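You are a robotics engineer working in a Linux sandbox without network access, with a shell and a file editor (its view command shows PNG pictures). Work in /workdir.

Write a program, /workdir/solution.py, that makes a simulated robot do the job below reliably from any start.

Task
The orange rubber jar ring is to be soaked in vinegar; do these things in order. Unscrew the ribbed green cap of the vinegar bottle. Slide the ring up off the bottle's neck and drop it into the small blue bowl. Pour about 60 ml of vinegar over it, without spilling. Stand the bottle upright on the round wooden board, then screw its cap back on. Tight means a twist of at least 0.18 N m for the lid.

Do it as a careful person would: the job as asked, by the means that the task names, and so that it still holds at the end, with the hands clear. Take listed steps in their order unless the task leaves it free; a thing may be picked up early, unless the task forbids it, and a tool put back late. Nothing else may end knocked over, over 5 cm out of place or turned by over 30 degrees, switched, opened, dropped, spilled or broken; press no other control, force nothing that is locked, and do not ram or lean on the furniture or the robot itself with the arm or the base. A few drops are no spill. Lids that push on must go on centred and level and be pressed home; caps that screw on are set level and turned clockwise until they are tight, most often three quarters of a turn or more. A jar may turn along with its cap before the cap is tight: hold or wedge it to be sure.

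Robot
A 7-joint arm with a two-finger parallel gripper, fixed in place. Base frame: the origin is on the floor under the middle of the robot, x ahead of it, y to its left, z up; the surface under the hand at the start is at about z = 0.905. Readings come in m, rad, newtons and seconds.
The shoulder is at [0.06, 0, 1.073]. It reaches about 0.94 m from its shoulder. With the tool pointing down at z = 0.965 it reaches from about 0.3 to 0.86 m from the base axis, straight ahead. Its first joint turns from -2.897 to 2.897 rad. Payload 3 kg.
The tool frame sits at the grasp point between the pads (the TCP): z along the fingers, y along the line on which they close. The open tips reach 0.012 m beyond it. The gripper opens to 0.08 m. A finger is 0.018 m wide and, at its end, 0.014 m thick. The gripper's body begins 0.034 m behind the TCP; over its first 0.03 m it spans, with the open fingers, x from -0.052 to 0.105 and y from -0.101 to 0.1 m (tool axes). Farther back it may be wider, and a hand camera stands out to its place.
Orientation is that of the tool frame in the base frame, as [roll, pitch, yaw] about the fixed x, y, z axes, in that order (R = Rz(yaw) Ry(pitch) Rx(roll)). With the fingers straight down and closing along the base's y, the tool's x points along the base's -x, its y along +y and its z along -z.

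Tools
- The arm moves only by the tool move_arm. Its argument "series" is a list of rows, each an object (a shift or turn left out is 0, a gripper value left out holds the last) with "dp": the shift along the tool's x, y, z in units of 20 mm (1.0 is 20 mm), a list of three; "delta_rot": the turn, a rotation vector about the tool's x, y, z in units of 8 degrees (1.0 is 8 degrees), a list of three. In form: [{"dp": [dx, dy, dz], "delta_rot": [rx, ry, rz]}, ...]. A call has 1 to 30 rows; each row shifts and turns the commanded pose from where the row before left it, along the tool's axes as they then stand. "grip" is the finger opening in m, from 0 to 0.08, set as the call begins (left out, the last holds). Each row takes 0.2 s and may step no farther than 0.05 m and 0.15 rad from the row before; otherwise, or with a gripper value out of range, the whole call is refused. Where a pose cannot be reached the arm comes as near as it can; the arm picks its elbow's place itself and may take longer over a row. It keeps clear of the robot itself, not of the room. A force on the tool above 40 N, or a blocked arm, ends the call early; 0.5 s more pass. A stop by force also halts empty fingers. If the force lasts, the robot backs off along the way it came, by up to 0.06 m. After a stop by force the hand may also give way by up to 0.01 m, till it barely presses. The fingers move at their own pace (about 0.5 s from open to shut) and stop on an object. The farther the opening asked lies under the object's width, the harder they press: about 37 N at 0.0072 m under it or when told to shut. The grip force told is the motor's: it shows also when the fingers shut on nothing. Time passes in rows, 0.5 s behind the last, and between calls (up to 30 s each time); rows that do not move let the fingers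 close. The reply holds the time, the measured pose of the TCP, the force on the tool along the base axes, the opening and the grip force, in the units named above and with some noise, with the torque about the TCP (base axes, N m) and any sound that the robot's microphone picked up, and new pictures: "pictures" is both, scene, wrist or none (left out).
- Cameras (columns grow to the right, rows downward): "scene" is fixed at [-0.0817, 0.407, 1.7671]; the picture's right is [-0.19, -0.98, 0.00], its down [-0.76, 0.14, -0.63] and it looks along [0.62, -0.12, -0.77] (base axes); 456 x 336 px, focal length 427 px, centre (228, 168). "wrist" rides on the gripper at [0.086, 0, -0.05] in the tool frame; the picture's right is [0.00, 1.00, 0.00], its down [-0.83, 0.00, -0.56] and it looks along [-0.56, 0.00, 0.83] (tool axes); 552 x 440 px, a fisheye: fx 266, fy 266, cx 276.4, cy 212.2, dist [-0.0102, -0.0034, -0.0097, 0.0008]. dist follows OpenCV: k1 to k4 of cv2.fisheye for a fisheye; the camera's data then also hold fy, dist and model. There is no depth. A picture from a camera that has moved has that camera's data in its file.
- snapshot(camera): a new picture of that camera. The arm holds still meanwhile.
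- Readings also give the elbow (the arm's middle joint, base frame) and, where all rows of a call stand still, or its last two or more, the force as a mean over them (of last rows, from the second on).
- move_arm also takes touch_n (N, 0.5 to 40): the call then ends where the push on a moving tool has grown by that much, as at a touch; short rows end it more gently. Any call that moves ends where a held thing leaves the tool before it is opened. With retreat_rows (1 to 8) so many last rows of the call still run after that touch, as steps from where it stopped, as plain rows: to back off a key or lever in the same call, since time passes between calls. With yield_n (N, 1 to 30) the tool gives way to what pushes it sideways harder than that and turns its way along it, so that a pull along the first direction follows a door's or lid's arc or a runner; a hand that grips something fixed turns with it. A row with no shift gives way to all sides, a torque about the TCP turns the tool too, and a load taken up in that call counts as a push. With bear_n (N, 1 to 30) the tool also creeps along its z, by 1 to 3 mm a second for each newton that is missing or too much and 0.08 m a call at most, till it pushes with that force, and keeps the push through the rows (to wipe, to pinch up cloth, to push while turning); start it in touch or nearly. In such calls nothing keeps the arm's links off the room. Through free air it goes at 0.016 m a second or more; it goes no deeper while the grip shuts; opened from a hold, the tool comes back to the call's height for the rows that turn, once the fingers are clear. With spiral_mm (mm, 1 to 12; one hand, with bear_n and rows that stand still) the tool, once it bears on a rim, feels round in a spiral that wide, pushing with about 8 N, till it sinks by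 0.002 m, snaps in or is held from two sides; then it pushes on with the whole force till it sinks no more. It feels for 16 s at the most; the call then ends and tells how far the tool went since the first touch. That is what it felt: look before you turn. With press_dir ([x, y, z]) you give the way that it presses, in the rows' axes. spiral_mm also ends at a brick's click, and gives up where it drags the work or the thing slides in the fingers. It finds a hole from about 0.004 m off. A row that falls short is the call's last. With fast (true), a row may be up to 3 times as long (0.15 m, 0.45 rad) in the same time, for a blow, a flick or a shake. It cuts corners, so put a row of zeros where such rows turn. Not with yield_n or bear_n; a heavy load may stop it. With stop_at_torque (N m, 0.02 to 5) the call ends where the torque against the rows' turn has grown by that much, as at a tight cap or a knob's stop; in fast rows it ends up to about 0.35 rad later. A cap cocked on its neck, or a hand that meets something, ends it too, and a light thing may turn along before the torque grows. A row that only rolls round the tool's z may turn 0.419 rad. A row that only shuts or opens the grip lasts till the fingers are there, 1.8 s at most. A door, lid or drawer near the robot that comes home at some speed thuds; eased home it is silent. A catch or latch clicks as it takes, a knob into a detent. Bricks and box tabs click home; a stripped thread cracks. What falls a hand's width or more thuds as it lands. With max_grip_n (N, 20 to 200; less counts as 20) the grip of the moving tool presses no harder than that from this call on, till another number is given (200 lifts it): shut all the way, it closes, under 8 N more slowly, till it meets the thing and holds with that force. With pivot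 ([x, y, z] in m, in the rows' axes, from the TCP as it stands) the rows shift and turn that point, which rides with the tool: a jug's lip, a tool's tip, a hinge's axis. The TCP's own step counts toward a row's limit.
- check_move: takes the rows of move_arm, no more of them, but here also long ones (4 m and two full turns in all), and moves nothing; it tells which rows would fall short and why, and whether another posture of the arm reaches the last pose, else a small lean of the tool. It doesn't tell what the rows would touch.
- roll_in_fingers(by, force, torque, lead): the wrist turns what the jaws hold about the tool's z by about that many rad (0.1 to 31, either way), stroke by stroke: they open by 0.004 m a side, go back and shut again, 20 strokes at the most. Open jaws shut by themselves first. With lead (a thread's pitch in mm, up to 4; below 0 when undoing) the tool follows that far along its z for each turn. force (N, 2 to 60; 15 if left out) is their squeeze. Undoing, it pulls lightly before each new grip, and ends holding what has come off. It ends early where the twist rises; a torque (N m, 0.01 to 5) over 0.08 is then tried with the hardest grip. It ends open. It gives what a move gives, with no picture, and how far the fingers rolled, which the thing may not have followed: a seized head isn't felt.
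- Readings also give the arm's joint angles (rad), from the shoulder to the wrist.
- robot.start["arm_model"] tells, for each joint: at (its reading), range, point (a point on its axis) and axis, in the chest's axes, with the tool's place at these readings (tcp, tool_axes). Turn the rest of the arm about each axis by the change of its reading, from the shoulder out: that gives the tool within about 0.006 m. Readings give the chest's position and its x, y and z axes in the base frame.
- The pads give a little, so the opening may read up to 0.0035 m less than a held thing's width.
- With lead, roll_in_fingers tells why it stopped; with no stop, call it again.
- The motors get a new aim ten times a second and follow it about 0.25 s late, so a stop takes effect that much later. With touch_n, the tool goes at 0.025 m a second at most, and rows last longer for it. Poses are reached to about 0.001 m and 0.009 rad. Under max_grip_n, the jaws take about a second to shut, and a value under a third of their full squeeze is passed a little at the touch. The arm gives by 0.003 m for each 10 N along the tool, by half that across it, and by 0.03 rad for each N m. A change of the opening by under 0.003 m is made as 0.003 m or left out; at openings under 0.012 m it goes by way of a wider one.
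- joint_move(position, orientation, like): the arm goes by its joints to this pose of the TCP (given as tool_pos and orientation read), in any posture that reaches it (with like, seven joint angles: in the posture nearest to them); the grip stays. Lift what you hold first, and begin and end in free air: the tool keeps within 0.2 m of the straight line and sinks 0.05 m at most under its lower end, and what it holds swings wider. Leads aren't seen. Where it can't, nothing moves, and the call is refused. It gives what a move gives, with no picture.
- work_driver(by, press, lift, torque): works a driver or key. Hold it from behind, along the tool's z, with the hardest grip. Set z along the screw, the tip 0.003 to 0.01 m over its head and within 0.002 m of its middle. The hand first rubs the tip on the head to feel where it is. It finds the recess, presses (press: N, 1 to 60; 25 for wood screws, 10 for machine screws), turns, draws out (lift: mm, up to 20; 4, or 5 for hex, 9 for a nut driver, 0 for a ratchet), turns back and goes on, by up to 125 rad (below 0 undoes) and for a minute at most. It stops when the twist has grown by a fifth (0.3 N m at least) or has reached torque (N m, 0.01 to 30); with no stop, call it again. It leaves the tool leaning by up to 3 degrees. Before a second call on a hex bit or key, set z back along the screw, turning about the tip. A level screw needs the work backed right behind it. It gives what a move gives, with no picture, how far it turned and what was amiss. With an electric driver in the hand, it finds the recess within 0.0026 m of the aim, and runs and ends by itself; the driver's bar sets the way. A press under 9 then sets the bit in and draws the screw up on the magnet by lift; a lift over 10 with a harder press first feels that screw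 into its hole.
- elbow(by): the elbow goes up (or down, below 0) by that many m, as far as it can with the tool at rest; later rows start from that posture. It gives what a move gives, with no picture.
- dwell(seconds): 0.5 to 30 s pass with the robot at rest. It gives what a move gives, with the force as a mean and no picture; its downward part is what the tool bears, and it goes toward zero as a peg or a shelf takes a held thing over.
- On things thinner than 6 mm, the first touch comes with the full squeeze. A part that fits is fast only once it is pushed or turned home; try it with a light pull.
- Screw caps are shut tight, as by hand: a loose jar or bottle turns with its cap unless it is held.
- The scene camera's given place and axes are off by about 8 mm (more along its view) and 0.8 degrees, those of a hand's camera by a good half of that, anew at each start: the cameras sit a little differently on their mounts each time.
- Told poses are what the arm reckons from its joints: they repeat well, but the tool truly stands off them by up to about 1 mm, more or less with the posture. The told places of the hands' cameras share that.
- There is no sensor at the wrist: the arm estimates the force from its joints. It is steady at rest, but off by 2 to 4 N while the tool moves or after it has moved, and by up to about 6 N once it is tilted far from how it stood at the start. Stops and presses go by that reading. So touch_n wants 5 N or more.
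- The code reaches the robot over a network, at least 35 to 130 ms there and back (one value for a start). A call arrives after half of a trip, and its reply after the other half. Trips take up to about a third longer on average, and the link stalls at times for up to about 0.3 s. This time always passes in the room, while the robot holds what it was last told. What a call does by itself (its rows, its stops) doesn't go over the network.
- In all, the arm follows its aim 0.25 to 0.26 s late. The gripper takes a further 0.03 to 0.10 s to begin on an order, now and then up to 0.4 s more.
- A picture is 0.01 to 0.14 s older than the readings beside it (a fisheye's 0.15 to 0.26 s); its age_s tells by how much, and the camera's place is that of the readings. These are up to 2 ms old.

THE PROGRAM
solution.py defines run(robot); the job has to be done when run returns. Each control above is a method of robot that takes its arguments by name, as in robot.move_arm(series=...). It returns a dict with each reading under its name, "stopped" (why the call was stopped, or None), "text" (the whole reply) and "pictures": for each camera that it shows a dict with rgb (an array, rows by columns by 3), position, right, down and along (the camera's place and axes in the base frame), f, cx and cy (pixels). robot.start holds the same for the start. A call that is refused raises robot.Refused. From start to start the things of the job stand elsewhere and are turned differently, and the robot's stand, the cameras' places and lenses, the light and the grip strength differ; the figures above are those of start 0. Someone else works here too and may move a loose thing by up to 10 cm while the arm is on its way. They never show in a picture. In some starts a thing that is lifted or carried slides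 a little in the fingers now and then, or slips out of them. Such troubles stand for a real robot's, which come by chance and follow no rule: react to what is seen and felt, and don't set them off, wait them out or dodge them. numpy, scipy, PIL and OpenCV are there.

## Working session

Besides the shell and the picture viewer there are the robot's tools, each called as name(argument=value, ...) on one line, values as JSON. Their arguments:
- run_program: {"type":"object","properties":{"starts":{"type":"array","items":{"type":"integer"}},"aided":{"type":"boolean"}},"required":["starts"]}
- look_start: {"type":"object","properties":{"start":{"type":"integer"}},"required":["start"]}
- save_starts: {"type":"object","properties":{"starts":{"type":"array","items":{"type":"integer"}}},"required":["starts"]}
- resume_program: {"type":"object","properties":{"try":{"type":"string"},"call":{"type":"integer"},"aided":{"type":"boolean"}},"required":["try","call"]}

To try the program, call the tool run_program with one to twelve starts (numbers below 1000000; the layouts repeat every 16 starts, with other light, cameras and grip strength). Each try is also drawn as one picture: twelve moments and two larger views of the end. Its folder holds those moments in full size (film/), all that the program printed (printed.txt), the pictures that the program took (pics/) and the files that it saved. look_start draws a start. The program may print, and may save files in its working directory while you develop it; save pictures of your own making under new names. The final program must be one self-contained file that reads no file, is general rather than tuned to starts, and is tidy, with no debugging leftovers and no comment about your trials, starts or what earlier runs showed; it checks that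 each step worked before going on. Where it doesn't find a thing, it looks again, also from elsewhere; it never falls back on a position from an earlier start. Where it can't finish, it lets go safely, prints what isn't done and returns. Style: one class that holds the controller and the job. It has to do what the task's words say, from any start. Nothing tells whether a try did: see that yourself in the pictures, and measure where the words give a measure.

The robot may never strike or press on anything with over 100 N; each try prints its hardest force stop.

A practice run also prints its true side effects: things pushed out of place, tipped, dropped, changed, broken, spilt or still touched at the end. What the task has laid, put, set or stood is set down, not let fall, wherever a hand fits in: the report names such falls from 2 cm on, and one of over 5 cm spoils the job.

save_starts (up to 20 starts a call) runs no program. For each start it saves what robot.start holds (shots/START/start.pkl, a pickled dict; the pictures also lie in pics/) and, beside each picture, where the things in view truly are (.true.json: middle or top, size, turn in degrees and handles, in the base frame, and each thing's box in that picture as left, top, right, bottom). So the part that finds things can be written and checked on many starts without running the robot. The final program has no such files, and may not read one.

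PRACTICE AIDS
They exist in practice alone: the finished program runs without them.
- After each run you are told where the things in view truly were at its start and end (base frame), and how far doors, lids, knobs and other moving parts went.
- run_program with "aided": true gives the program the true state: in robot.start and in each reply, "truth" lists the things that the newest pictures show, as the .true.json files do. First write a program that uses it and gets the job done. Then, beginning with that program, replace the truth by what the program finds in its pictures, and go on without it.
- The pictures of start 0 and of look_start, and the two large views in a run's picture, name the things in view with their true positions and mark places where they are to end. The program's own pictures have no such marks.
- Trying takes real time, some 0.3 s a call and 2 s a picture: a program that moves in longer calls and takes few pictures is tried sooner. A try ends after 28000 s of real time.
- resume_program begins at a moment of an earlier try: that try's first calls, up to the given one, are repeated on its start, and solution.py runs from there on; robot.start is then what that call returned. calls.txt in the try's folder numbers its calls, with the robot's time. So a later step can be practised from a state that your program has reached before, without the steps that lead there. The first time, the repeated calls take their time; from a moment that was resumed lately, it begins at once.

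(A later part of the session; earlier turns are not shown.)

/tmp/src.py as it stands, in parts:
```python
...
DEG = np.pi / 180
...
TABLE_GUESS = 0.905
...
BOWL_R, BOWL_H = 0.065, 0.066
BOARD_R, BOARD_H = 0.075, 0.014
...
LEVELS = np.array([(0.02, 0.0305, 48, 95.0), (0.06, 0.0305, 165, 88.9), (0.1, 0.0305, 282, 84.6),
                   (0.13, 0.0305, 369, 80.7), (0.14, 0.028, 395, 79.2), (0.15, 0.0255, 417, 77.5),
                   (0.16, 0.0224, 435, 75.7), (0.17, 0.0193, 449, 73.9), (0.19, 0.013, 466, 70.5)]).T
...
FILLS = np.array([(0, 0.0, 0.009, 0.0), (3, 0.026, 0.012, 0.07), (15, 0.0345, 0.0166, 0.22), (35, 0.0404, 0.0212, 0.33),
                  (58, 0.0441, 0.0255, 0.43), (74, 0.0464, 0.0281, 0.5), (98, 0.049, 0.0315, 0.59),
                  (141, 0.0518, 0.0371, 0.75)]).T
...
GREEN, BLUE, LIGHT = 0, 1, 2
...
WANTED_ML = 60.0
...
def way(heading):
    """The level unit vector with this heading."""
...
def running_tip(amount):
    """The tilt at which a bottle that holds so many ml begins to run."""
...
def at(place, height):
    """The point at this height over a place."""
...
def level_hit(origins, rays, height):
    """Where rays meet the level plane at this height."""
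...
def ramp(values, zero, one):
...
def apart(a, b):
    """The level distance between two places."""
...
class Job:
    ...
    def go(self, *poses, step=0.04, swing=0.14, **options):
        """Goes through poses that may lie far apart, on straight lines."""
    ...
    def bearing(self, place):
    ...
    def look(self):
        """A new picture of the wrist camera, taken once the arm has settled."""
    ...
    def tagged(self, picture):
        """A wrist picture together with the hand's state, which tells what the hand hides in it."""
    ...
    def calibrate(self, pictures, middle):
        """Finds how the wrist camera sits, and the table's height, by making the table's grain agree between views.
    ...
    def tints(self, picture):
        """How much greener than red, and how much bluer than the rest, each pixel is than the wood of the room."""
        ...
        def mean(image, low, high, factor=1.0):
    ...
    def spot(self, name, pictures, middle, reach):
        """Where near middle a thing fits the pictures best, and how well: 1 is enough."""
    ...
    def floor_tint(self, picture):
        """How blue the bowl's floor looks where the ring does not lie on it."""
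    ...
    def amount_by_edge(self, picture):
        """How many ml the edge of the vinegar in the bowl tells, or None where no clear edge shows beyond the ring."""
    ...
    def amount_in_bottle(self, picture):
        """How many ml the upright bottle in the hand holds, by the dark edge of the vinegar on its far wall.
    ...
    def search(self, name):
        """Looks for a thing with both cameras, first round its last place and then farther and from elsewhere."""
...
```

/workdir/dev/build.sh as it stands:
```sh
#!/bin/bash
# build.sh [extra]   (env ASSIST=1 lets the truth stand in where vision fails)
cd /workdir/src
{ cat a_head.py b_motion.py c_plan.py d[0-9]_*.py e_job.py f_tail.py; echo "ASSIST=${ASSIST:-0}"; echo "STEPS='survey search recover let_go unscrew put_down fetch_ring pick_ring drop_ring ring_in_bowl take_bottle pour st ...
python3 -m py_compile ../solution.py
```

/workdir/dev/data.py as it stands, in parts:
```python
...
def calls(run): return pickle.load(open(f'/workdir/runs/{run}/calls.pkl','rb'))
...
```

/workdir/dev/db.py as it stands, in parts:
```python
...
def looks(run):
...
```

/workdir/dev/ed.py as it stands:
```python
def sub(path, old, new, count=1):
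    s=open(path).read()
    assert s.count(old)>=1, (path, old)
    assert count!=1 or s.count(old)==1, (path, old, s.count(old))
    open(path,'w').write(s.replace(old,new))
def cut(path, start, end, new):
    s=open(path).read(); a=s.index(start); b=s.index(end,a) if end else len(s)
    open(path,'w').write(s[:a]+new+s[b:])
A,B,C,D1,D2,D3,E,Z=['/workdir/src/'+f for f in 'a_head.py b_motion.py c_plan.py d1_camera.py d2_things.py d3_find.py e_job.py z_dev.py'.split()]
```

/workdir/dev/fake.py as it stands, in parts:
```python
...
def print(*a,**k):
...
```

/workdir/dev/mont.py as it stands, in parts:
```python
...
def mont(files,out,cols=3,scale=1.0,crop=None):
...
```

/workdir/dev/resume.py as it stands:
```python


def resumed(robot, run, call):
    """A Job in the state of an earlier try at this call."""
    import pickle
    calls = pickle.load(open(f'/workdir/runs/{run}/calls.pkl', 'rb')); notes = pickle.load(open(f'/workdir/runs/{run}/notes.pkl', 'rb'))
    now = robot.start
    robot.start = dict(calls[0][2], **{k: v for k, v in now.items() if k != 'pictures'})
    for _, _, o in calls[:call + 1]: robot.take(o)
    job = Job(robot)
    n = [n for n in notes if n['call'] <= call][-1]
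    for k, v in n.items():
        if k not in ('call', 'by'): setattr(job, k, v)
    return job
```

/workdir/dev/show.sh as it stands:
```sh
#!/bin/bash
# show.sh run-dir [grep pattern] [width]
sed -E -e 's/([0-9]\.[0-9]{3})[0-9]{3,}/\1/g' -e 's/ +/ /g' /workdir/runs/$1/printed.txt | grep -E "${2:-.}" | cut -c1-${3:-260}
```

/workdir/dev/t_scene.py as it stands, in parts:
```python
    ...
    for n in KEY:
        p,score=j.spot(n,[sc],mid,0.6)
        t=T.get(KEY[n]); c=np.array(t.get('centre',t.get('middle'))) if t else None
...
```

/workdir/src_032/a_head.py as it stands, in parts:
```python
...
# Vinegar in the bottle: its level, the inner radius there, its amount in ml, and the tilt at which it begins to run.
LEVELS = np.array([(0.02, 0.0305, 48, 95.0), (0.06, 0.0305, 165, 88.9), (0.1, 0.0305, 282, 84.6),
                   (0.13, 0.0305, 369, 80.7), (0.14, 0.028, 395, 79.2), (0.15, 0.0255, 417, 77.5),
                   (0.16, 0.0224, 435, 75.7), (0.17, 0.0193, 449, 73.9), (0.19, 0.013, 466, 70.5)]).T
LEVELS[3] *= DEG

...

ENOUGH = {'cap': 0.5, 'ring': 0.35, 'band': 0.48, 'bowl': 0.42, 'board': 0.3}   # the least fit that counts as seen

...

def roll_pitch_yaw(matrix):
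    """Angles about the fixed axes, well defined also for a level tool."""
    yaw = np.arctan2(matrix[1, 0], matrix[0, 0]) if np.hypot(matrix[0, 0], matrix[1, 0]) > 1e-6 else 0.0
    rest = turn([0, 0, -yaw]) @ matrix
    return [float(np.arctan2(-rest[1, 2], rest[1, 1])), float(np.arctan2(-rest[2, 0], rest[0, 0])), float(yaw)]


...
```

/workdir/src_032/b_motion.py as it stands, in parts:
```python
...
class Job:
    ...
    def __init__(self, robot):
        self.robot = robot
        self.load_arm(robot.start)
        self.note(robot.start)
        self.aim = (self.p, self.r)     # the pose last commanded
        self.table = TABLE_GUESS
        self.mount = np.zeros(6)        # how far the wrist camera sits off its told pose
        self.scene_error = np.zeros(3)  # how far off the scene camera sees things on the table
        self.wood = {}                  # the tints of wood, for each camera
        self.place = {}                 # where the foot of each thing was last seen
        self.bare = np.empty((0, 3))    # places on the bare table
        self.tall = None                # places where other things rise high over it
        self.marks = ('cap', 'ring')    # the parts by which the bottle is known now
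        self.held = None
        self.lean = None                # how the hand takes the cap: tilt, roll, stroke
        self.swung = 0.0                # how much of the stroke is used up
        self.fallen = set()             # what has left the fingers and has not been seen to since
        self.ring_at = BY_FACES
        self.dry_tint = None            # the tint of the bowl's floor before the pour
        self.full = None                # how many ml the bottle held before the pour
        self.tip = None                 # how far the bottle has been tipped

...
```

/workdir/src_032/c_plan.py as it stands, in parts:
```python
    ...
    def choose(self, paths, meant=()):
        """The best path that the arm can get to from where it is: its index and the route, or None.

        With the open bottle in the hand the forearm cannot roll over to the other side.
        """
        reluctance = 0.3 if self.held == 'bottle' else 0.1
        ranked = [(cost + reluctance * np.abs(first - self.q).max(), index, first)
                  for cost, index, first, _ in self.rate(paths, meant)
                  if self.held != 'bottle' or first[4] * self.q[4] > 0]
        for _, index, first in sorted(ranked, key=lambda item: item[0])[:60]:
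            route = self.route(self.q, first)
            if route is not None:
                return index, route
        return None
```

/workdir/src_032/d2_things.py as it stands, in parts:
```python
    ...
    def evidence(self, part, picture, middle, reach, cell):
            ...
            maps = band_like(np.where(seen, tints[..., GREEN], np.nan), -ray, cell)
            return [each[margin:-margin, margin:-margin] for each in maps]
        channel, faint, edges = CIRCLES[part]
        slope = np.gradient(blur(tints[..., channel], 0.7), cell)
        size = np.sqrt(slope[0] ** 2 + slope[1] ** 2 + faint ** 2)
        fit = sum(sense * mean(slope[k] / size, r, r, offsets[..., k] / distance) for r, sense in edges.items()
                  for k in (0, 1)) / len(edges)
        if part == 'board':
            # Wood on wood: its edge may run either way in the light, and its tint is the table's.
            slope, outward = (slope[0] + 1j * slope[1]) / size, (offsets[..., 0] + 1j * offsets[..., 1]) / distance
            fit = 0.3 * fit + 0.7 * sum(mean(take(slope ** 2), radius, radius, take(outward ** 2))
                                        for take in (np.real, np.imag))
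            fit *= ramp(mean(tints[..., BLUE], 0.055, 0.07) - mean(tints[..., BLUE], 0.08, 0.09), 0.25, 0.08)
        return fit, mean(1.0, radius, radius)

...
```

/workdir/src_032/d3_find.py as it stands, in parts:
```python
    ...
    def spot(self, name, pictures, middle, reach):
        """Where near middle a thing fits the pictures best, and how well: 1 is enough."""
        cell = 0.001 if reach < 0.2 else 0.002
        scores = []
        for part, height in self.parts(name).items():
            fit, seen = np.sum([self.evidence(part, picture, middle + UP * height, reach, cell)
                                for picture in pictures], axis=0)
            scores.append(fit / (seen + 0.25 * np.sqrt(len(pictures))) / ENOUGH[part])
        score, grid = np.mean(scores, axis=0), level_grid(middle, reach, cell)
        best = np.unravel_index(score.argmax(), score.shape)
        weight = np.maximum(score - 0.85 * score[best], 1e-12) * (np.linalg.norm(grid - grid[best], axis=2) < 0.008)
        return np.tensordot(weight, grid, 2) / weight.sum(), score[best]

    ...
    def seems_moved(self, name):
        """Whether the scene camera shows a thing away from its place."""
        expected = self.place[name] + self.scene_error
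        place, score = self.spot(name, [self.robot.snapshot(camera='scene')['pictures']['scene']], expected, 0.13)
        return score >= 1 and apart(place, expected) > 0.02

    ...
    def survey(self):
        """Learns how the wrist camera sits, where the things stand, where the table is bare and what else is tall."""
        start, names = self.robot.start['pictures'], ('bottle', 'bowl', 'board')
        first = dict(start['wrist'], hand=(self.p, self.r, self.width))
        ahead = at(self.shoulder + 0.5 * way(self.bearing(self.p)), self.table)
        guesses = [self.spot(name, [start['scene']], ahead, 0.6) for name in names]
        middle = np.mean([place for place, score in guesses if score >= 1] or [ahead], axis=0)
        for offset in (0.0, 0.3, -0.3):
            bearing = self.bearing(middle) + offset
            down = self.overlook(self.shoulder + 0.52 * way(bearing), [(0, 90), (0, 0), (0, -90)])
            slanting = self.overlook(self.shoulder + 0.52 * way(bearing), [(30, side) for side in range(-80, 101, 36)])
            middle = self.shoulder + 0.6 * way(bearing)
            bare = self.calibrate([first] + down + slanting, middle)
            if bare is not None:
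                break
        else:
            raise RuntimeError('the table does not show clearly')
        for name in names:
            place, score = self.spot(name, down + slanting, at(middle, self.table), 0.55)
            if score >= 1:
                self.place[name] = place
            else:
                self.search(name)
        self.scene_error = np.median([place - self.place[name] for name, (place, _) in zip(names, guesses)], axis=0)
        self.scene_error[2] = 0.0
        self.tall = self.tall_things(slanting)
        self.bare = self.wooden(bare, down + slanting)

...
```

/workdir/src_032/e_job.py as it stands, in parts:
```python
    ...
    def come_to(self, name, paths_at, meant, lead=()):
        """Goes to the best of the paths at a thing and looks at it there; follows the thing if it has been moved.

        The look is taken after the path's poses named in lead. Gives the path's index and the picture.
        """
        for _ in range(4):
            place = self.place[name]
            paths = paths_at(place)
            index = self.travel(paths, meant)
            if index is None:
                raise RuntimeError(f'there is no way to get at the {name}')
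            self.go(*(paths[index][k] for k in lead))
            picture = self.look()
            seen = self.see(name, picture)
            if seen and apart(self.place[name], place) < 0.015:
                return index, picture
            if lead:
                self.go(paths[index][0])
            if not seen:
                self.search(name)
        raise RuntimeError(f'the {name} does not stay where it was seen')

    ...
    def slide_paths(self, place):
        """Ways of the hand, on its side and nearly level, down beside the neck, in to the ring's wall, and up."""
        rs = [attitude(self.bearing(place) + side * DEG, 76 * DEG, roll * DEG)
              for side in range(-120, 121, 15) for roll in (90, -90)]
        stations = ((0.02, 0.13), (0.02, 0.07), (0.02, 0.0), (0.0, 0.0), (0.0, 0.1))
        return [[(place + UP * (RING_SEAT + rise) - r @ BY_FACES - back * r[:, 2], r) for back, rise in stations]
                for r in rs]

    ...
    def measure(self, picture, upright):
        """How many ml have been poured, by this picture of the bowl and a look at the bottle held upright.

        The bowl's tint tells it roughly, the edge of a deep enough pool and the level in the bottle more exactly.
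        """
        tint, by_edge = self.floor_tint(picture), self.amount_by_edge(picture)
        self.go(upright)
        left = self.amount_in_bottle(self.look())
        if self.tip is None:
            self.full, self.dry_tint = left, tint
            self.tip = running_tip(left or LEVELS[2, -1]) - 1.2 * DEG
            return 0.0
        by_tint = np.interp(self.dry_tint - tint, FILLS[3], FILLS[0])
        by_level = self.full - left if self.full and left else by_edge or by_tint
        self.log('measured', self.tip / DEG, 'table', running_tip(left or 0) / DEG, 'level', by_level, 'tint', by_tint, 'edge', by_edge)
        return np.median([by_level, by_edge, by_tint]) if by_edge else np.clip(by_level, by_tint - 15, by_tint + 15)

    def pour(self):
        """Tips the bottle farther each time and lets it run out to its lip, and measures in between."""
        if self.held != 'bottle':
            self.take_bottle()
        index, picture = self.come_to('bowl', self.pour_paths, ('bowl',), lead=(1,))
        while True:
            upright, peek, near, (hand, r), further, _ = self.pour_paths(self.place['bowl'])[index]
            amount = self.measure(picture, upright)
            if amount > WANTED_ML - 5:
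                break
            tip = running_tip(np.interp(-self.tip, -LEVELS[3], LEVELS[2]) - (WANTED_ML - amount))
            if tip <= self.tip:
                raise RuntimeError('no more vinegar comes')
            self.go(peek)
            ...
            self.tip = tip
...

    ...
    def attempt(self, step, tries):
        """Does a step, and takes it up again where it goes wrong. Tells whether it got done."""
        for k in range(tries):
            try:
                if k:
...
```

```bash
cd /workdir/dev; ./show.sh 036_start106 wait 230; ./show.sh 033_start106 'tipped|measured|level|>> (pour|stand)' 260;  cat > /tmp/v.py <<'E'
import sys; sys.path.insert(0,'/workdir/dev')
from vis import *
C=calls('036_start106'); ims=[]
for k in range(1,len(C)):
    for cam,p in (C[k][2].get('pictures') or {}).items(): ims.append(p['rgb'][...,::-1].copy())
mont([ims[0]],'/tmp/m0.png',1,1.5)
mont(ims,'/tmp/m.png',4,3,(60,230,210,370))
E
python3 /tmp/v.py
```

```text
[1] 249.3s wait 0 None 39.558 | p [0.4718 0.4651 1.104 ] F [1.4, -9.3, -4.2] w 0.0646 30.7 con[0.472, 0.466, 1.103] y-133 t30 lid[0.445, 0.334, 0.914] y120 t0 rub[0.299, 0.514, 0.916] y-172 t6
[3] 252.8s wait 1 None 37.413 | p [0.4718 0.4652 1.104 ] F [1.4, -9.3, -4.0] w 0.0646 30.6 con[0.472, 0.466, 1.103] y-133 t30 lid[0.445, 0.334, 0.914] y120 t0 rub[0.299, 0.514, 0.916] y-172 t6
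[5] 258.3s wait 2 None 37.085 | p [0.4718 0.4651 1.104 ] F [1.4, -9.1, -4.1] w 0.0646 30.7 con[0.472, 0.466, 1.103] y-133 t30 lid[0.445, 0.334, 0.914] y120 t0 rub[0.299, 0.514, 0.916] y-172 t6
[7] 265.8s wait 3 None 42.451 | p [0.4718 0.4651 1.104 ] F [1.4, -9.1, -4.1] w 0.0646 31.0 con[0.472, 0.466, 1.103] y-133 t30 lid[0.445, 0.334, 0.914] y120 t0 rub[0.299, 0.514, 0.916] y-172 t6
[9] 275.3s wait 4 None 38.149 | p [0.4718 0.4651 1.104 ] F [1.2, -9.2, -4.1] w 0.0646 30.7 con[0.472, 0.466, 1.103] y-133 t30 lid[0.445, 0.334, 0.914] y120 t0 rub[0.299, 0.514, 0.916] y-172 t6
[11] 286.8s wait 5 None 39.159 | p [0.4718 0.4651 1.104 ] F [1.5, -9.1, -4.1] w 0.0646 30.9 con[0.472, 0.466, 1.103] y-133 t30 lid[0.445, 0.334, 0.914] y120 t0 rub[0.299, 0.514, 0.916] y-172 t6
[13] 300.3s wait 6 None 38.4 | p [0.4718 0.4651 1.104 ] F [1.5, -9.2, -4.0] w 0.0646 31.1 con[0.472, 0.466, 1.103] y-133 t30 lid[0.445, 0.334, 0.914] y120 t0 rub[0.299, 0.514, 0.916] y-172 t6
[15] 315.8s wait 7 None 37.845 | p [0.4718 0.4651 1.104 ] F [1.4, -9.1, -4.1] w 0.0646 31.3 con[0.472, 0.466, 1.103] y-133 t30 lid[0.445, 0.334, 0.914] y120 t0 rub[0.299, 0.514, 0.916] y-172 t6
[156] 197.1s >> pour [ 1.14 0.04 0.27 1.97 -0.82 1.34 0.39] | p [0.2803 0.5175 1.1285] F [0.1, 1.1, -0.4] w 0.026 0.0 con[0.581, 0.64, 1.021] y-155 t0 lid[0.445, 0.334, 0.914] y120 t0 rub[0.294, 0.514, 0.919] y-173 t11
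[176] 228.9s level 153.455 0.691 | p [0.472 0.4653 1.1044] F [0.3, -8.2, -5.3] w 0.0646 31.1 con[0.472, 0.466, 1.103] y-136 t0 lid[0.445, 0.334, 0.914] y120 t0 rub[0.294, 0.514, 0.919] y-173 t11
[182] 244.1s tipped 80.344 80.088 | p [0.4278 0.5634 1.0289] F [0.2, -8.4, -5.7] w 0.0646 31.2 con[0.429, 0.564, 1.029] y-91 t80 rub[0.299, 0.514, 0.916] y-172 t6
[187] 250.8s level 129.156 0.845 | p [0.4703 0.4656 1.1044] F [1.2, -9.0, -3.3] w 0.0646 30.4 con[0.47, 0.466, 1.103] y-136 t0 rub[0.299, 0.514, 0.916] y-172 t6
[187] 250.8s measured 80.344 table 80.81 level 56.667 tint 43.827 edge None | p [0.4703 0.4656 1.1044] F [1.2, -9.0, -3.3] w 0.0646 30.4 con[0.47, 0.466, 1.103] y-136 t0 rub[0.299, 0.514, 0.916] y-172 t6
[187] 250.8s >> stand_bottle [0.46 0.26 0.07 2.04 1.62 1.48 0.84] | p [0.4703 0.4656 1.1044] F [1.2, -9.0, -3.3] w 0.0646 30.4 con[0.47, 0.466, 1.103] y-136 t0 rub[0.299, 0.514, 0.916] y-172 t6
```

View /tmp/m.png

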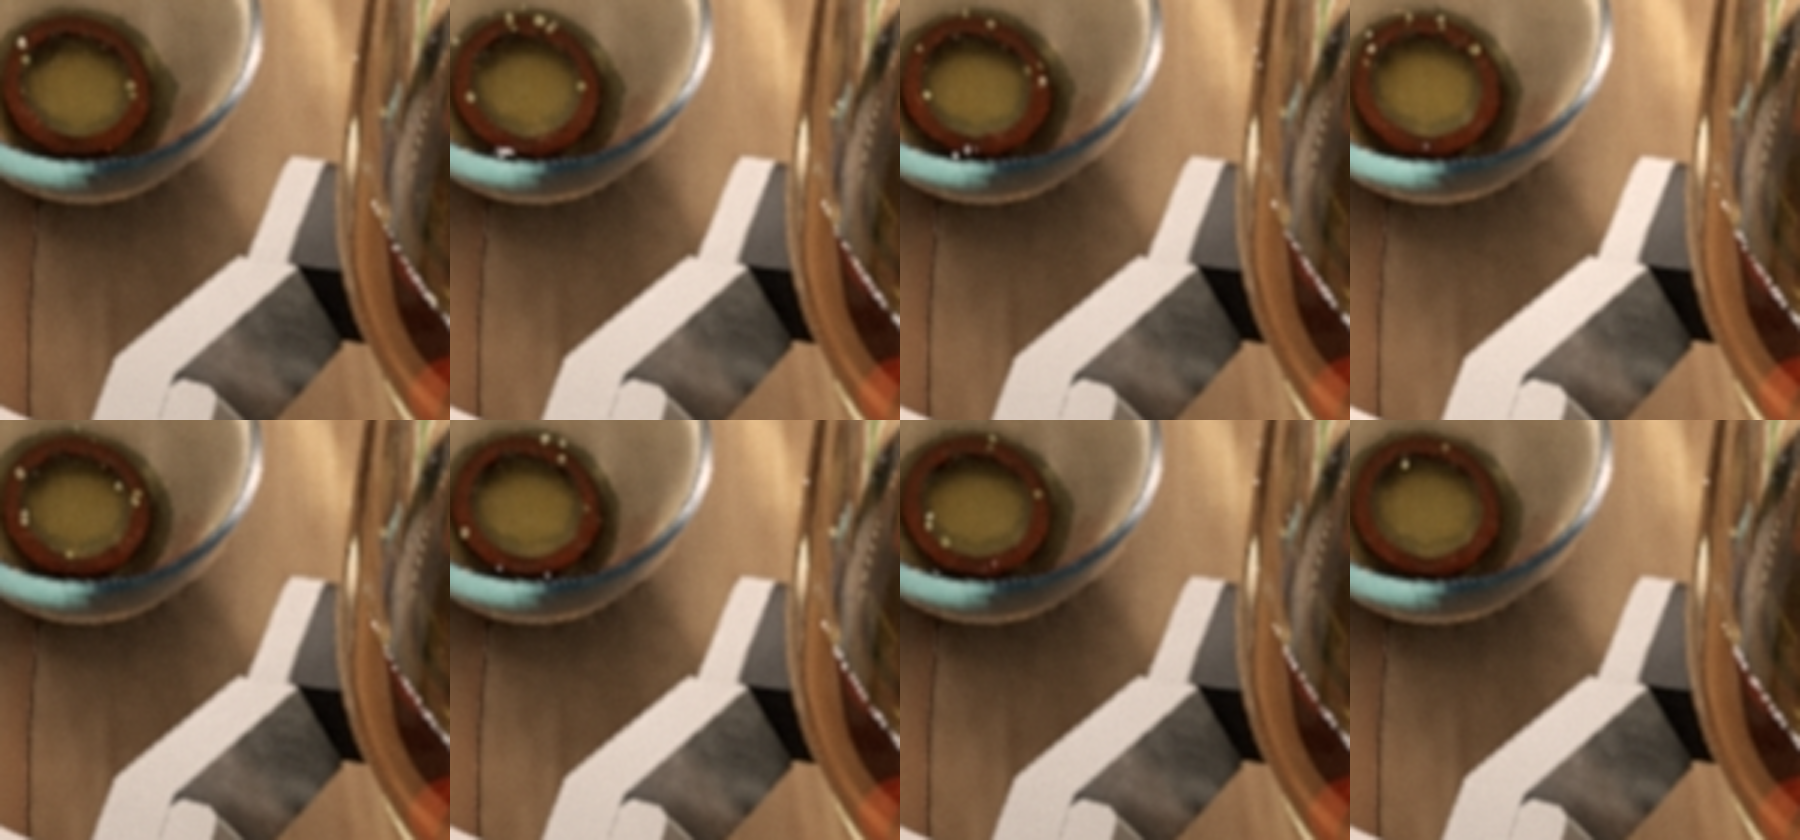

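```bash
cd /workdir/dev; cat > /tmp/e.py <<'E'
from ed import *
cut(A,"LEVELS = np.array","LEVELS[3] *= DEG","""LEVELS = np.array([(0.02, 0.0305, 48, 95.3), (0.06, 0.0305, 165, 89.2), (0.1, 0.0305, 282, 84.9),
                   (0.13, 0.0305, 369, 81.0), (0.14, 0.028, 395, 79.5), (0.15, 0.0255, 417, 77.8),
                   (0.16, 0.0224, 435, 76.0), (0.17, 0.0193, 449, 74.2), (0.19, 0.013, 466, 70.8)]).T
""")
sub(A,"'board': 0.3}","'board': 0.48}")
sub(A,'''def roll_pitch_yaw''','''def kept_at(tip):
    """How many ml stay in a bottle that is left to run at this tilt."""
    return np.interp(-tip, -LEVELS[3], LEVELS[2])


def roll_pitch_yaw''')
sub(D2,"its edge may run either way in the light, and its tint is the table's.","its edge may run either way in the light.")
sub(D2,"            fit *= ramp(mean(tints[..., BLUE], 0.055, 0.07) - mean(tints[..., BLUE], 0.08, 0.09), 0.25, 0.08)\n","")
sub(D3,"""        best = np.unravel_index(score.argmax(), score.shape)
""","""        score *= np.linalg.norm((grid - self.shoulder)[..., :2], axis=2) > 0.2
        if name == 'board' and 'bowl' in self.place:
            score *= np.linalg.norm(grid - self.place['bowl'], axis=2) > 0.9 * (BOARD_R + BOWL_R)
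        best = np.unravel_index(score.argmax(), score.shape)
""")
sub(D3,'"""Whether the scene camera shows a thing away from its place."""','"""Whether the scene camera shows a thing, even if half hidden, away from its place."""')
sub(D3,"return score >= 1 and apart(place, expected) > 0.02","return score >= 0.65 and apart(place, expected) > 0.02")
cut(D3,"        start, names = self.robot.start","        for offset in (0.0, 0.3, -0.3)","""        scene, names = self.robot.start['pictures']['scene'], ('bottle', 'bowl', 'board')
        middle = level_hit(np.array(scene['position']), np.array(scene['along']), self.table)
        self.place = {}
        for name in names:
            place, score = self.spot(name, [scene], middle, 0.6)
            if score >= 1:
                self.place[name] = place
        guesses = dict(self.place)
        middle = np.mean([*guesses.values()] or [middle], axis=0)
""")
sub(D3,"self.calibrate([first] + down","self.calibrate([self.first] + down")
cut(D3,"        self.scene_error = np.median","        self.tall = ","""        errors = [place - self.place[name] for name, place in guesses.items() if apart(place, self.place[name]) < 0.06]
        self.scene_error = at(np.median(errors or [self.scene_error], axis=0), 0.0)
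""")
sub(B,"        self.table = TABLE_GUESS\n","        self.first = self.tagged(robot.start['pictures']['wrist'])\n        self.table = TABLE_GUESS\n")
sub(B,"        self.held = None\n        self.lean","        self.shunned = []               # attitudes of the hand in which the present step went wrong\n        self.held = None\n        self.lean")
sub(C,"""        ranked = [(cost + reluctance * np.abs(first - self.q).max(), index, first)
""","""        dislike = [0.5 * sum(np.trace(r.T @ path[0][1]) > 2.8 for r in self.shunned) for path in paths]
        ranked = [(cost + dislike[index] + reluctance * np.abs(first - self.q).max(), index, first)
""")
sub(E,"""            if not seen:
                self.search(name)""","""            if not seen:
                self.shunned.append(self.r)
                self.search(name)""")
sub(E,"""        for k in range(tries):
""","""        self.shunned = []
        for k in range(tries):
""")
sub(E,"""                self.aim = (self.p, self.r)
        return False""","""                self.aim = (self.p, self.r)
                self.shunned.append(self.r)
        return False""")
sub(E,"(0.02, 0.13), (0.02, 0.07)","(0.02, 0.13), (0.02, 0.085)")
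cut(E,'        The bowl\'s tint tells it roughly','    def pour(self)','''        There are four measures, and the middle one counts: the bowl's tint, the edge of the pool, the fall of the
        level in the bottle (too much if the bottle has slid in the fingers), and what stays in it at the last tilt.
        """
        tint, by_edge = self.floor_tint(picture), self.amount_by_edge(picture)
        self.go(upright)
        left = self.amount_in_bottle(self.look())
        if self.tip is None:
            self.full, self.dry_tint = left, tint
            self.tip = running_tip(left or LEVELS[2, -1]) - 1.3 * DEG
            return 0.0
        amounts = [np.interp(self.dry_tint - tint, FILLS[3], FILLS[0]), by_edge]
        if self.full:
            amounts += [left and self.full - left, max(0.0, self.full - kept_at(self.tip))]
        self.log('measured', self.tip / DEG, 'tint edge level tilt', *amounts)
        return np.median([amount for amount in amounts if amount is not None])

''')
sub(E,"running_tip(np.interp(-self.tip, -LEVELS[3], LEVELS[2]) - (WANTED_ML - amount))","running_tip(kept_at(self.tip) - (WANTED_ML - amount))")
E
PYTHONPATH=. python3 /tmp/e.py; sed -i "s/    job = Job(robot)/    robot.start['pictures'] = calls[0][2]['pictures']\n    job = Job(robot)/" resume.py; ./build.sh
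cat > t_survey.py <<'E'
"""Replays the survey's finding on saved runs."""
from db import *
KEY = {'bottle': 'condiment bottle', 'bowl': 'small bowl', 'board': 'round cheese board'}
for run in [os.path.basename(d) for d in sorted(glob.glob('/workdir/runs/*')) if os.path.exists(d+'/notes.pkl') and os.path.basename(d)[:3] in ('015','016','026','030','033')]:
    P=[]
    for j,i,cam,p,T,n in looks(run):
        if i==0 and cam=='scene': scene=p
        if i>0 and n['call']==i and 'survey' in n['by']+[''] or (i>0 and len(P)<9 and cam=='wrist'): P.append(p); TT=T
        if len(P)==9: break
    j.place={}; j.marks=('cap','ring'); out=run
    for n in KEY:
        mid=np.mean([TT[k]['centre'] for k in KEY.values() if k in TT],0); mid=at(j.shoulder+0.6*way(j.bearing(mid)),j.table)
        pl,sc=j.spot(n,P,mid,0.55); j.place[n]=pl
        out+=f' | {n} {sc:.2f} err {apart(pl,TT[KEY[n]]["centre"])*1000:4.0f}'
    print(out,flush=True)
E
sed -i 's/        p,score=j.spot(n,\[sc\],mid,0.6)/&; j.place[n]=p/' t_scene.py; python3 t_scene.py | awk '{print $(NF-5),$(NF-6),$0}' | grep BAD | cut -c1-200;  python3 t_survey.py
```

```text
board | 225 L 1 hand [0.467  0.1657] mid [0.5  0.25] | bottle 0.99 err   14 d 0.15 BAD | bowl 1.79 err   10 d 0.28 | board 1.45 err   13 d 0.18
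board | 237 L13 hand [0.4192 0.1075] mid [0.84 0.25] | bottle 0.97 err   17 d 0.45 BAD | bowl 1.63 err   18 d 0.46 | board 1.13 err   23 d 0.14
016_start32 | bottle 1.59 err    3 | bowl 2.01 err    1 | board 1.56 err    2
016_start34 | bottle 1.51 err    2 | bowl 1.80 err    1 | board 1.55 err    1
016_start35 | bottle 1.38 err    2 | bowl 2.06 err    2 | board 1.53 err    2
016_start38 | bottle 1.33 err    2 | bowl 2.07 err    1 | board 1.47 err    2
016_start39 | bottle 1.65 err    3 | bowl 1.28 err    3 | board 1.61 err    2
016_start46 | bottle 1.67 err    1 | bowl 1.64 err    6 | board 1.47 err    1
026_start48 | bottle 1.62 err    3 | bowl 2.04 err    2 | board 1.50 err    3
026_start50 | bottle 1.56 err    1 | bowl 1.87 err    2 | board 1.55 err    1
026_start51 | bottle 1.43 err    3 | bowl 1.98 err    3 | board 1.53 err    4
026_start54 | bottle 1.28 err    4 | bowl 2.07 err    2 | board 1.46 err    4
026_start55 | bottle 1.50 err    1 | bowl 1.88 err    3 | board 1.51 err    2
026_start58 | bottle 1.41 err    4 | bowl 1.90 err    3 | board 1.70 err    2
030_start58 | bottle 1.42 err    4 | bowl 1.93 err    3 | board 1.72 err    2
030_start65 | bottle 1.70 err    0 | bowl 2.01 err    4 | board 1.35 err    2
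030_start67 | bottle 1.46 err    2 | bowl 1.97 err    1 | board 1.54 err    3
030_start71 | bottle 1.61 err    3 | bowl 1.06 err    4 | board 1.58 err    2
033_start100 | bottle 1.62 err    2 | bowl 1.73 err    2 | board 1.61 err    2
033_start101 | bottle 1.57 err    3 | bowl 2.02 err    0 | board 1.63 err    5
033_start102 | bottle 1.26 err    3 | bowl 1.60 err    4 | board 1.10 err    2
033_start104 | bottle 1.67 err    1 | bowl 2.06 err    2 | board 1.59 err    2
033_start105 | bottle 1.54 err    2 | bowl 1.81 err    3 | board 1.56 err    2
033_start106 | bottle 1.31 err    3 | bowl 1.84 err    3 | board 1.73 err    2
033_start107 | bottle 1.47 err    1 | bowl 2.00 err    1 | board 1.75 err    1
033_start108 | bottle 1.55 err    4 | bowl 1.86 err    1 | board 1.60 err    3
```

run_program(starts=[102,105,107,108,109,110,111,112], aided=true)

```text
start 102: the program ran to its end; ended at 478 s after 345 calls; force stops 0; side effects: none; picture: runs/037_start102/film.png
truly, at the start (base frame, m): condiment bottle middle [0.491, 0.613, 1.021], turned 8.0 degrees; rubber jar seal middle [0.491, 0.613, 1.077], turned 8.0 degrees; small bowl middle [0.473, 0.408, 0.938], turned 11.0 degrees; round cheese board middle [0.77, 0.36, 0.912], turned -23.0 degrees
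truly, at the end (base frame, m): condiment bottle middle [0.769, 0.36, 1.035], turned -141.0 degrees; small bowl middle [0.473, 0.408, 0.938], turned 11.0 degrees; round cheese board middle [0.77, 0.361, 0.912], turned -25.0 degrees; lid middle [0.769, 0.36, 1.146], turned -162.0 degrees
0.769, 0.359, 1.146] y-135 t0
   sight bottle [-1.2 -1.1]
   sight bottle [-0.9 -1.4]
   sight bottle [-0.8 -0.9]
   aimed bottle [-1.  -1.1]
[339] 471.4s twist 320.0 rise -1.8 0.243 [-0.5544  0.7844] | p [0.7684 0.3587 1.1535] F [0.5, -0.9, 28.6] w 0.0309 37.1 con[0.769, 0.36, 1.035] y-140 t0 lid[0.769, 0.36, 1.146] y-162 t0
[344] 476.8s tight True -0.8 -1.8 | p [0.7379 0.343  1.2155] F [-1.9, -1.1, 0.2] w 0.0799 0.0 con[0.769, 0.36, 1.035] y-141 t0 lid[0.769, 0.36, 1.146] y-162 t0
   [345] spot bottle w n1 reach 0.015 score 1.60 err [-0.6 -1. ] [0.7684 0.359  0.9177]
The job is done.
cpu 11

start 105: the program ran to its end; ended at 358 s after 252 calls; force stops 0; side effects: none; picture: runs/037_start105/film.png
truly, at the start (base frame, m): condiment bottle middle [0.355, 0.379, 1.021], turned -164.0 degrees; rubber jar seal middle [0.355, 0.379, 1.077], turned -164.0 degrees; small bowl middle [0.437, 0.578, 0.938], turned 111.0 degrees; round cheese board middle [0.65, 0.391, 0.912], turned 104.0 degrees; lid middle [0.355, 0.379, 1.132], turned -164.0 degrees
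truly, at the end (base frame, m): condiment bottle middle [0.653, 0.386, 1.035], turned -8.0 degrees; small bowl middle [0.437, 0.578, 0.938], turned 111.0 degrees; round cheese board middle [0.65, 0.391, 0.912], turned 103.0 degrees; lid middle [0.653, 0.386, 1.146], turned -68.0 degrees
.0387 -0.137 ] | p [0.6516 0.3864 1.1537] F [-2.1, -1.3, 33.1] w 0.0308 43.3 con[0.652, 0.386, 1.035] y23 t0 lid[0.652, 0.386, 1.146] y-38 t0
[246] 352.5s twist 315.0 rise -4.0 0.315 [ 0.7613 -0.237 ] | p [0.6524 0.3863 1.1524] F [-2.1, -2.9, 30.5] w 0.0306 43.2 con[0.653, 0.386, 1.035] y-7 t0 lid[0.653, 0.386, 1.146] y-68 t0
[251] 357.3s tight True -1.0 -4.0 | p [0.6449 0.3924 1.2164] F [-1.3, -1.5, -1.1] w 0.0797 0.0 con[0.653, 0.386, 1.035] y-8 t0 lid[0.653, 0.386, 1.146] y-68 t0
   [252] spot bottle w n1 reach 0.015 score 1.60 err [ 1.9 -0.9] [0.6549 0.3851 0.9198]
The job is done.
cpu 10

start 107: the program ran to its end; ended at 380 s after 238 calls; force stops 0; side effects: none; picture: runs/037_start107/film.png
truly, at the start (base frame, m): condiment bottle middle [0.459, 0.248, 1.021], turned 18.0 degrees; rubber jar seal middle [0.459, 0.248, 1.077], turned 18.0 degrees; small bowl middle [0.509, 0.42, 0.938], turned 82.0 degrees; round cheese board middle [0.671, 0.247, 0.912], turned 41.0 degrees; lid middle [0.459, 0.248, 1.132], turned 18.0 degrees
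truly, at the end (base frame, m): condiment bottle middle [0.674, 0.243, 1.035], turned -161.0 degrees; small bowl middle [0.509, 0.42, 0.938], turned 82.0 degrees; round cheese board middle [0.672, 0.247, 0.912], turned 40.0 degrees; lid middle [0.674, 0.243, 1.146], turned 176.0 degrees; lilac bunch middle [1.083, 0.158, 1.231], turned -135.0 degrees
 -0.3242] | p [0.6724 0.2443 1.1514] F [-0.1, -2.1, 32.2] w 0.0307 38.9 con[0.674, 0.244, 1.035] y-126 t0 lid[0.673, 0.245, 1.146] y-150 t0
[232] 373.7s twist 300.0 rise -2.5 0.155 [ 0.5837 -0.5242] | p [0.6731 0.2441 1.1514] F [0.7, -1.5, 32.7] w 0.0307 38.9 con[0.674, 0.244, 1.035] y-159 t0 lid[0.674, 0.244, 1.146] y177 t0
[237] 379.1s tight True -1.2 -2.5 | p [0.6729 0.243  1.2162] F [1.9, -1.3, -1.6] w 0.0798 0.0 con[0.674, 0.243, 1.035] y-161 t0 lid[0.674, 0.243, 1.146] y176 t0
   [238] spot bottle w n1 reach 0.015 score 1.60 err [ 2.6 -0.5] [0.6766 0.2425 0.9193]
The job is done.
cpu 11

start 108: the program ran to its end; ended at 359 s after 229 calls; force stops 0; side effects: none; picture: runs/037_start108/film.png
truly, at the start (base frame, m): condiment bottle middle [0.291, 0.408, 1.021], turned 116.0 degrees; rubber jar seal middle [0.291, 0.408, 1.077], turned 116.0 degrees; small bowl middle [0.426, 0.654, 0.938], turned 95.0 degrees; round cheese board middle [0.462, 0.309, 0.912], turned 168.0 degrees; lid middle [0.291, 0.408, 1.132], turned 116.0 degrees
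truly, at the end (base frame, m): condiment bottle middle [0.46, 0.312, 1.035], turned -12.0 degrees; small bowl middle [0.426, 0.654, 0.938], turned 95.0 degrees; round cheese board middle [0.462, 0.309, 0.912], turned 167.0 degrees; lid middle [0.46, 0.312, 1.146], turned 144.0 degrees
e -2.4 0.407 [0.3535 0.4663] | p [0.4602 0.3116 1.1503] F [0.6, 0.6, 33.8] w 0.031 32.8 con[0.459, 0.311, 1.035] y22 t0 lid[0.459, 0.311, 1.146] y178 t0
[223] 351.7s twist 300.0 rise -2.5 0.327 [0.4535 0.7663] | p [0.4603 0.3119 1.1502] F [-1.9, -3.1, 35.7] w 0.031 33.3 con[0.46, 0.312, 1.035] y-11 t0 lid[0.46, 0.312, 1.146] y145 t0
[228] 357.5s tight True -0.7 -2.5 | p [0.4601 0.3119 1.2158] F [0.8, -1.7, 0.0] w 0.08 0.1 con[0.46, 0.312, 1.035] y-12 t0 lid[0.46, 0.312, 1.146] y144 t0
   [229] spot bottle w n1 reach 0.015 score 1.60 err [1.1 0.8] [0.4611 0.3128 0.9179]
The job is done.
cpu 11

start 109: the program ran to its end; ended at 356 s after 242 calls; force stops 0; side effects: none; picture: runs/037_start109/film.png
truly, at the start (base frame, m): condiment bottle middle [0.392, 0.301, 1.021], turned -114.0 degrees; rubber jar seal middle [0.392, 0.301, 1.077], turned -114.0 degrees; small bowl middle [0.487, 0.545, 0.938], turned -168.0 degrees; round cheese board middle [0.704, 0.268, 0.912], turned -116.0 degrees; lid middle [0.392, 0.301, 1.132], turned -114.0 degrees
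truly, at the end (base frame, m): condiment bottle middle [0.703, 0.272, 1.035], turned -173.0 degrees; small bowl middle [0.487, 0.545, 0.938], turned -168.0 degrees; round cheese board middle [0.704, 0.268, 0.912], turned -117.0 degrees; lid middle [0.703, 0.272, 1.146], turned 87.0 degrees
58 [0.7518 0.5818] | p [0.7046 0.2726 1.151 ] F [1.4, 0.4, 33.3] w 0.0305 38.6 con[0.705, 0.272, 1.035] y-139 t0 lid[0.705, 0.272, 1.146] y121 t0
[236] 349.5s twist 300.0 rise -2.9 0.378 [ 0.1518 -0.0182] | p [0.704  0.272  1.1512] F [-0.3, -1.7, 33.1] w 0.0305 39.1 con[0.704, 0.272, 1.035] y-172 t0 lid[0.704, 0.272, 1.146] y88 t0
[241] 354.6s tight True -1.2 -2.9 | p [0.7038 0.2729 1.2168] F [0.5, 0.6, -0.3] w 0.08 0.0 con[0.703, 0.272, 1.035] y-173 t0 lid[0.703, 0.272, 1.146] y87 t0
   [242] spot bottle w n1 reach 0.015 score 1.60 err [1.5 0.7] [0.7045 0.2727 0.9196]
The job is done.
cpu 10

start 110: the program ran to its end; ended at 354 s after 233 calls; force stops 0; side effects: none; picture: runs/037_start110/film.png
truly, at the start (base frame, m): condiment bottle middle [0.514, 0.368, 1.021], turned 21.0 degrees; rubber jar seal middle [0.514, 0.368, 1.077], turned 21.0 degrees; small bowl middle [0.503, 0.643, 0.938], turned 53.0 degrees; round cheese board middle [0.679, 0.286, 0.912], turned 29.0 degrees; lid middle [0.514, 0.368, 1.132], turned 21.0 degrees
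truly, at the end (base frame, m): condiment bottle middle [0.678, 0.289, 1.035], turned -73.0 degrees; small bowl middle [0.503, 0.643, 0.938], turned 53.0 degrees; round cheese board middle [0.679, 0.286, 0.912], turned 28.0 degrees; lid middle [0.678, 0.289, 1.146], turned 102.0 degrees
0.3227 -0.4154] | p [0.6787 0.2884 1.1521] F [0.4, -1.9, 32.2] w 0.0304 30.3 con[0.678, 0.289, 1.035] y-40 t0 lid[0.678, 0.289, 1.146] y135 t0
[227] 347.1s twist 300.0 rise -3.9 0.484 [-0.1773  0.0846] | p [0.6782 0.2889 1.1519] F [-0.4, -1.2, 30.9] w 0.0307 30.2 con[0.678, 0.289, 1.035] y-72 t0 lid[0.678, 0.29, 1.146] y103 t0
[232] 353.2s tight True -1.4 -3.9 | p [0.6781 0.2887 1.2163] F [-0.9, -1.3, -1.1] w 0.0801 0.0 con[0.678, 0.289, 1.035] y-73 t0 lid[0.678, 0.289, 1.146] y102 t0
   [233] spot bottle w n1 reach 0.015 score 1.60 err [0.6 0.3] [0.6786 0.2893 0.9216]
The job is done.
cpu 10

start 111: the program ran to its end; ended at 414 s after 294 calls; force stops 0; side effects: none; picture: runs/037_start111/film.png
truly, at the start (base frame, m): condiment bottle middle [0.746, -0.018, 1.021], turned -180.0 degrees; rubber jar seal middle [0.746, -0.018, 1.077], turned -180.0 degrees; small bowl middle [0.75, 0.151, 0.938], turned 40.0 degrees; round cheese board middle [0.458, -0.174, 0.912], turned 38.0 degrees; lid middle [0.746, -0.018, 1.132], turned -180.0 degrees
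truly, at the end (base frame, m): condiment bottle middle [0.463, -0.179, 1.035], turned 51.0 degrees; small bowl middle [0.75, 0.151, 0.938], turned 40.0 degrees; round cheese board middle [0.458, -0.174, 0.912], turned 37.0 degrees; lid middle [0.463, -0.179, 1.146], turned -172.0 degrees
 | p [ 0.4629 -0.1789  1.1529] F [1.3, 0.7, 32.6] w 0.0305 30.2 con[0.463, -0.179, 1.035] y86 t0 lid[0.463, -0.179, 1.146] y-138 t0
[288] 408.2s twist 300.0 rise -3.8 0.264 [-0.3983 -0.4841] | p [ 0.4624 -0.1788  1.1528] F [-2.3, -1.2, 31.1] w 0.0305 30.0 con[0.462, -0.179, 1.035] y52 t0 lid[0.462, -0.179, 1.146] y-171 t0
[293] 412.9s tight True -1.1 -3.8 | p [ 0.462  -0.18    1.2179] F [0.1, 0.7, 1.1] w 0.0801 0.1 con[0.463, -0.179, 1.035] y51 t0 lid[0.463, -0.179, 1.146] y-172 t0
   [294] spot bottle w n1 reach 0.015 score 1.58 err [1.  0.2] [ 0.464  -0.1788  0.922 ]
The job is done.
cpu 11

start 112: the program ran to its end; ended at 351 s after 241 calls; force stops 0; side effects: none; picture: runs/037_start112/film.png
truly, at the start (base frame, m): condiment bottle middle [0.482, 0.576, 1.021], turned -107.0 degrees; rubber jar seal middle [0.482, 0.576, 1.077], turned -107.0 degrees; small bowl middle [0.363, 0.515, 0.938], turned -133.0 degrees; round cheese board middle [0.537, 0.178, 0.912], turned 72.0 degrees
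truly, at the end (base frame, m): condiment bottle middle [0.535, 0.177, 1.035], turned 87.0 degrees; small bowl middle [0.363, 0.515, 0.938], turned -133.0 degrees; round cheese board middle [0.538, 0.179, 0.912], turned 71.0 degrees; lid middle [0.535, 0.177, 1.146], turned 106.0 degrees
5 [ 0.1317 -0.1624] | p [0.5354 0.1778 1.1516] F [1.5, -2.5, 31.7] w 0.0306 36.1 con[0.536, 0.178, 1.035] y121 t0 lid[0.535, 0.178, 1.146] y140 t0
[235] 345.4s twist 300.0 rise -1.9 0.247 [-0.4683 -0.8624] | p [0.5348 0.1771 1.1514] F [-0.8, -1.5, 33.8] w 0.0306 36.0 con[0.535, 0.177, 1.035] y88 t0 lid[0.535, 0.177, 1.146] y107 t0
[240] 350.0s tight True -1.2 -1.9 | p [0.5347 0.1769 1.2164] F [0.5, -0.6, -1.1] w 0.08 0.0 con[0.535, 0.177, 1.035] y87 t0 lid[0.535, 0.177, 1.146] y106 t0
   [241] spot bottle w n1 reach 0.015 score 1.59 err [1.3 0.5] [0.5363 0.1775 0.9199]
The job is done.
cpu 11
```

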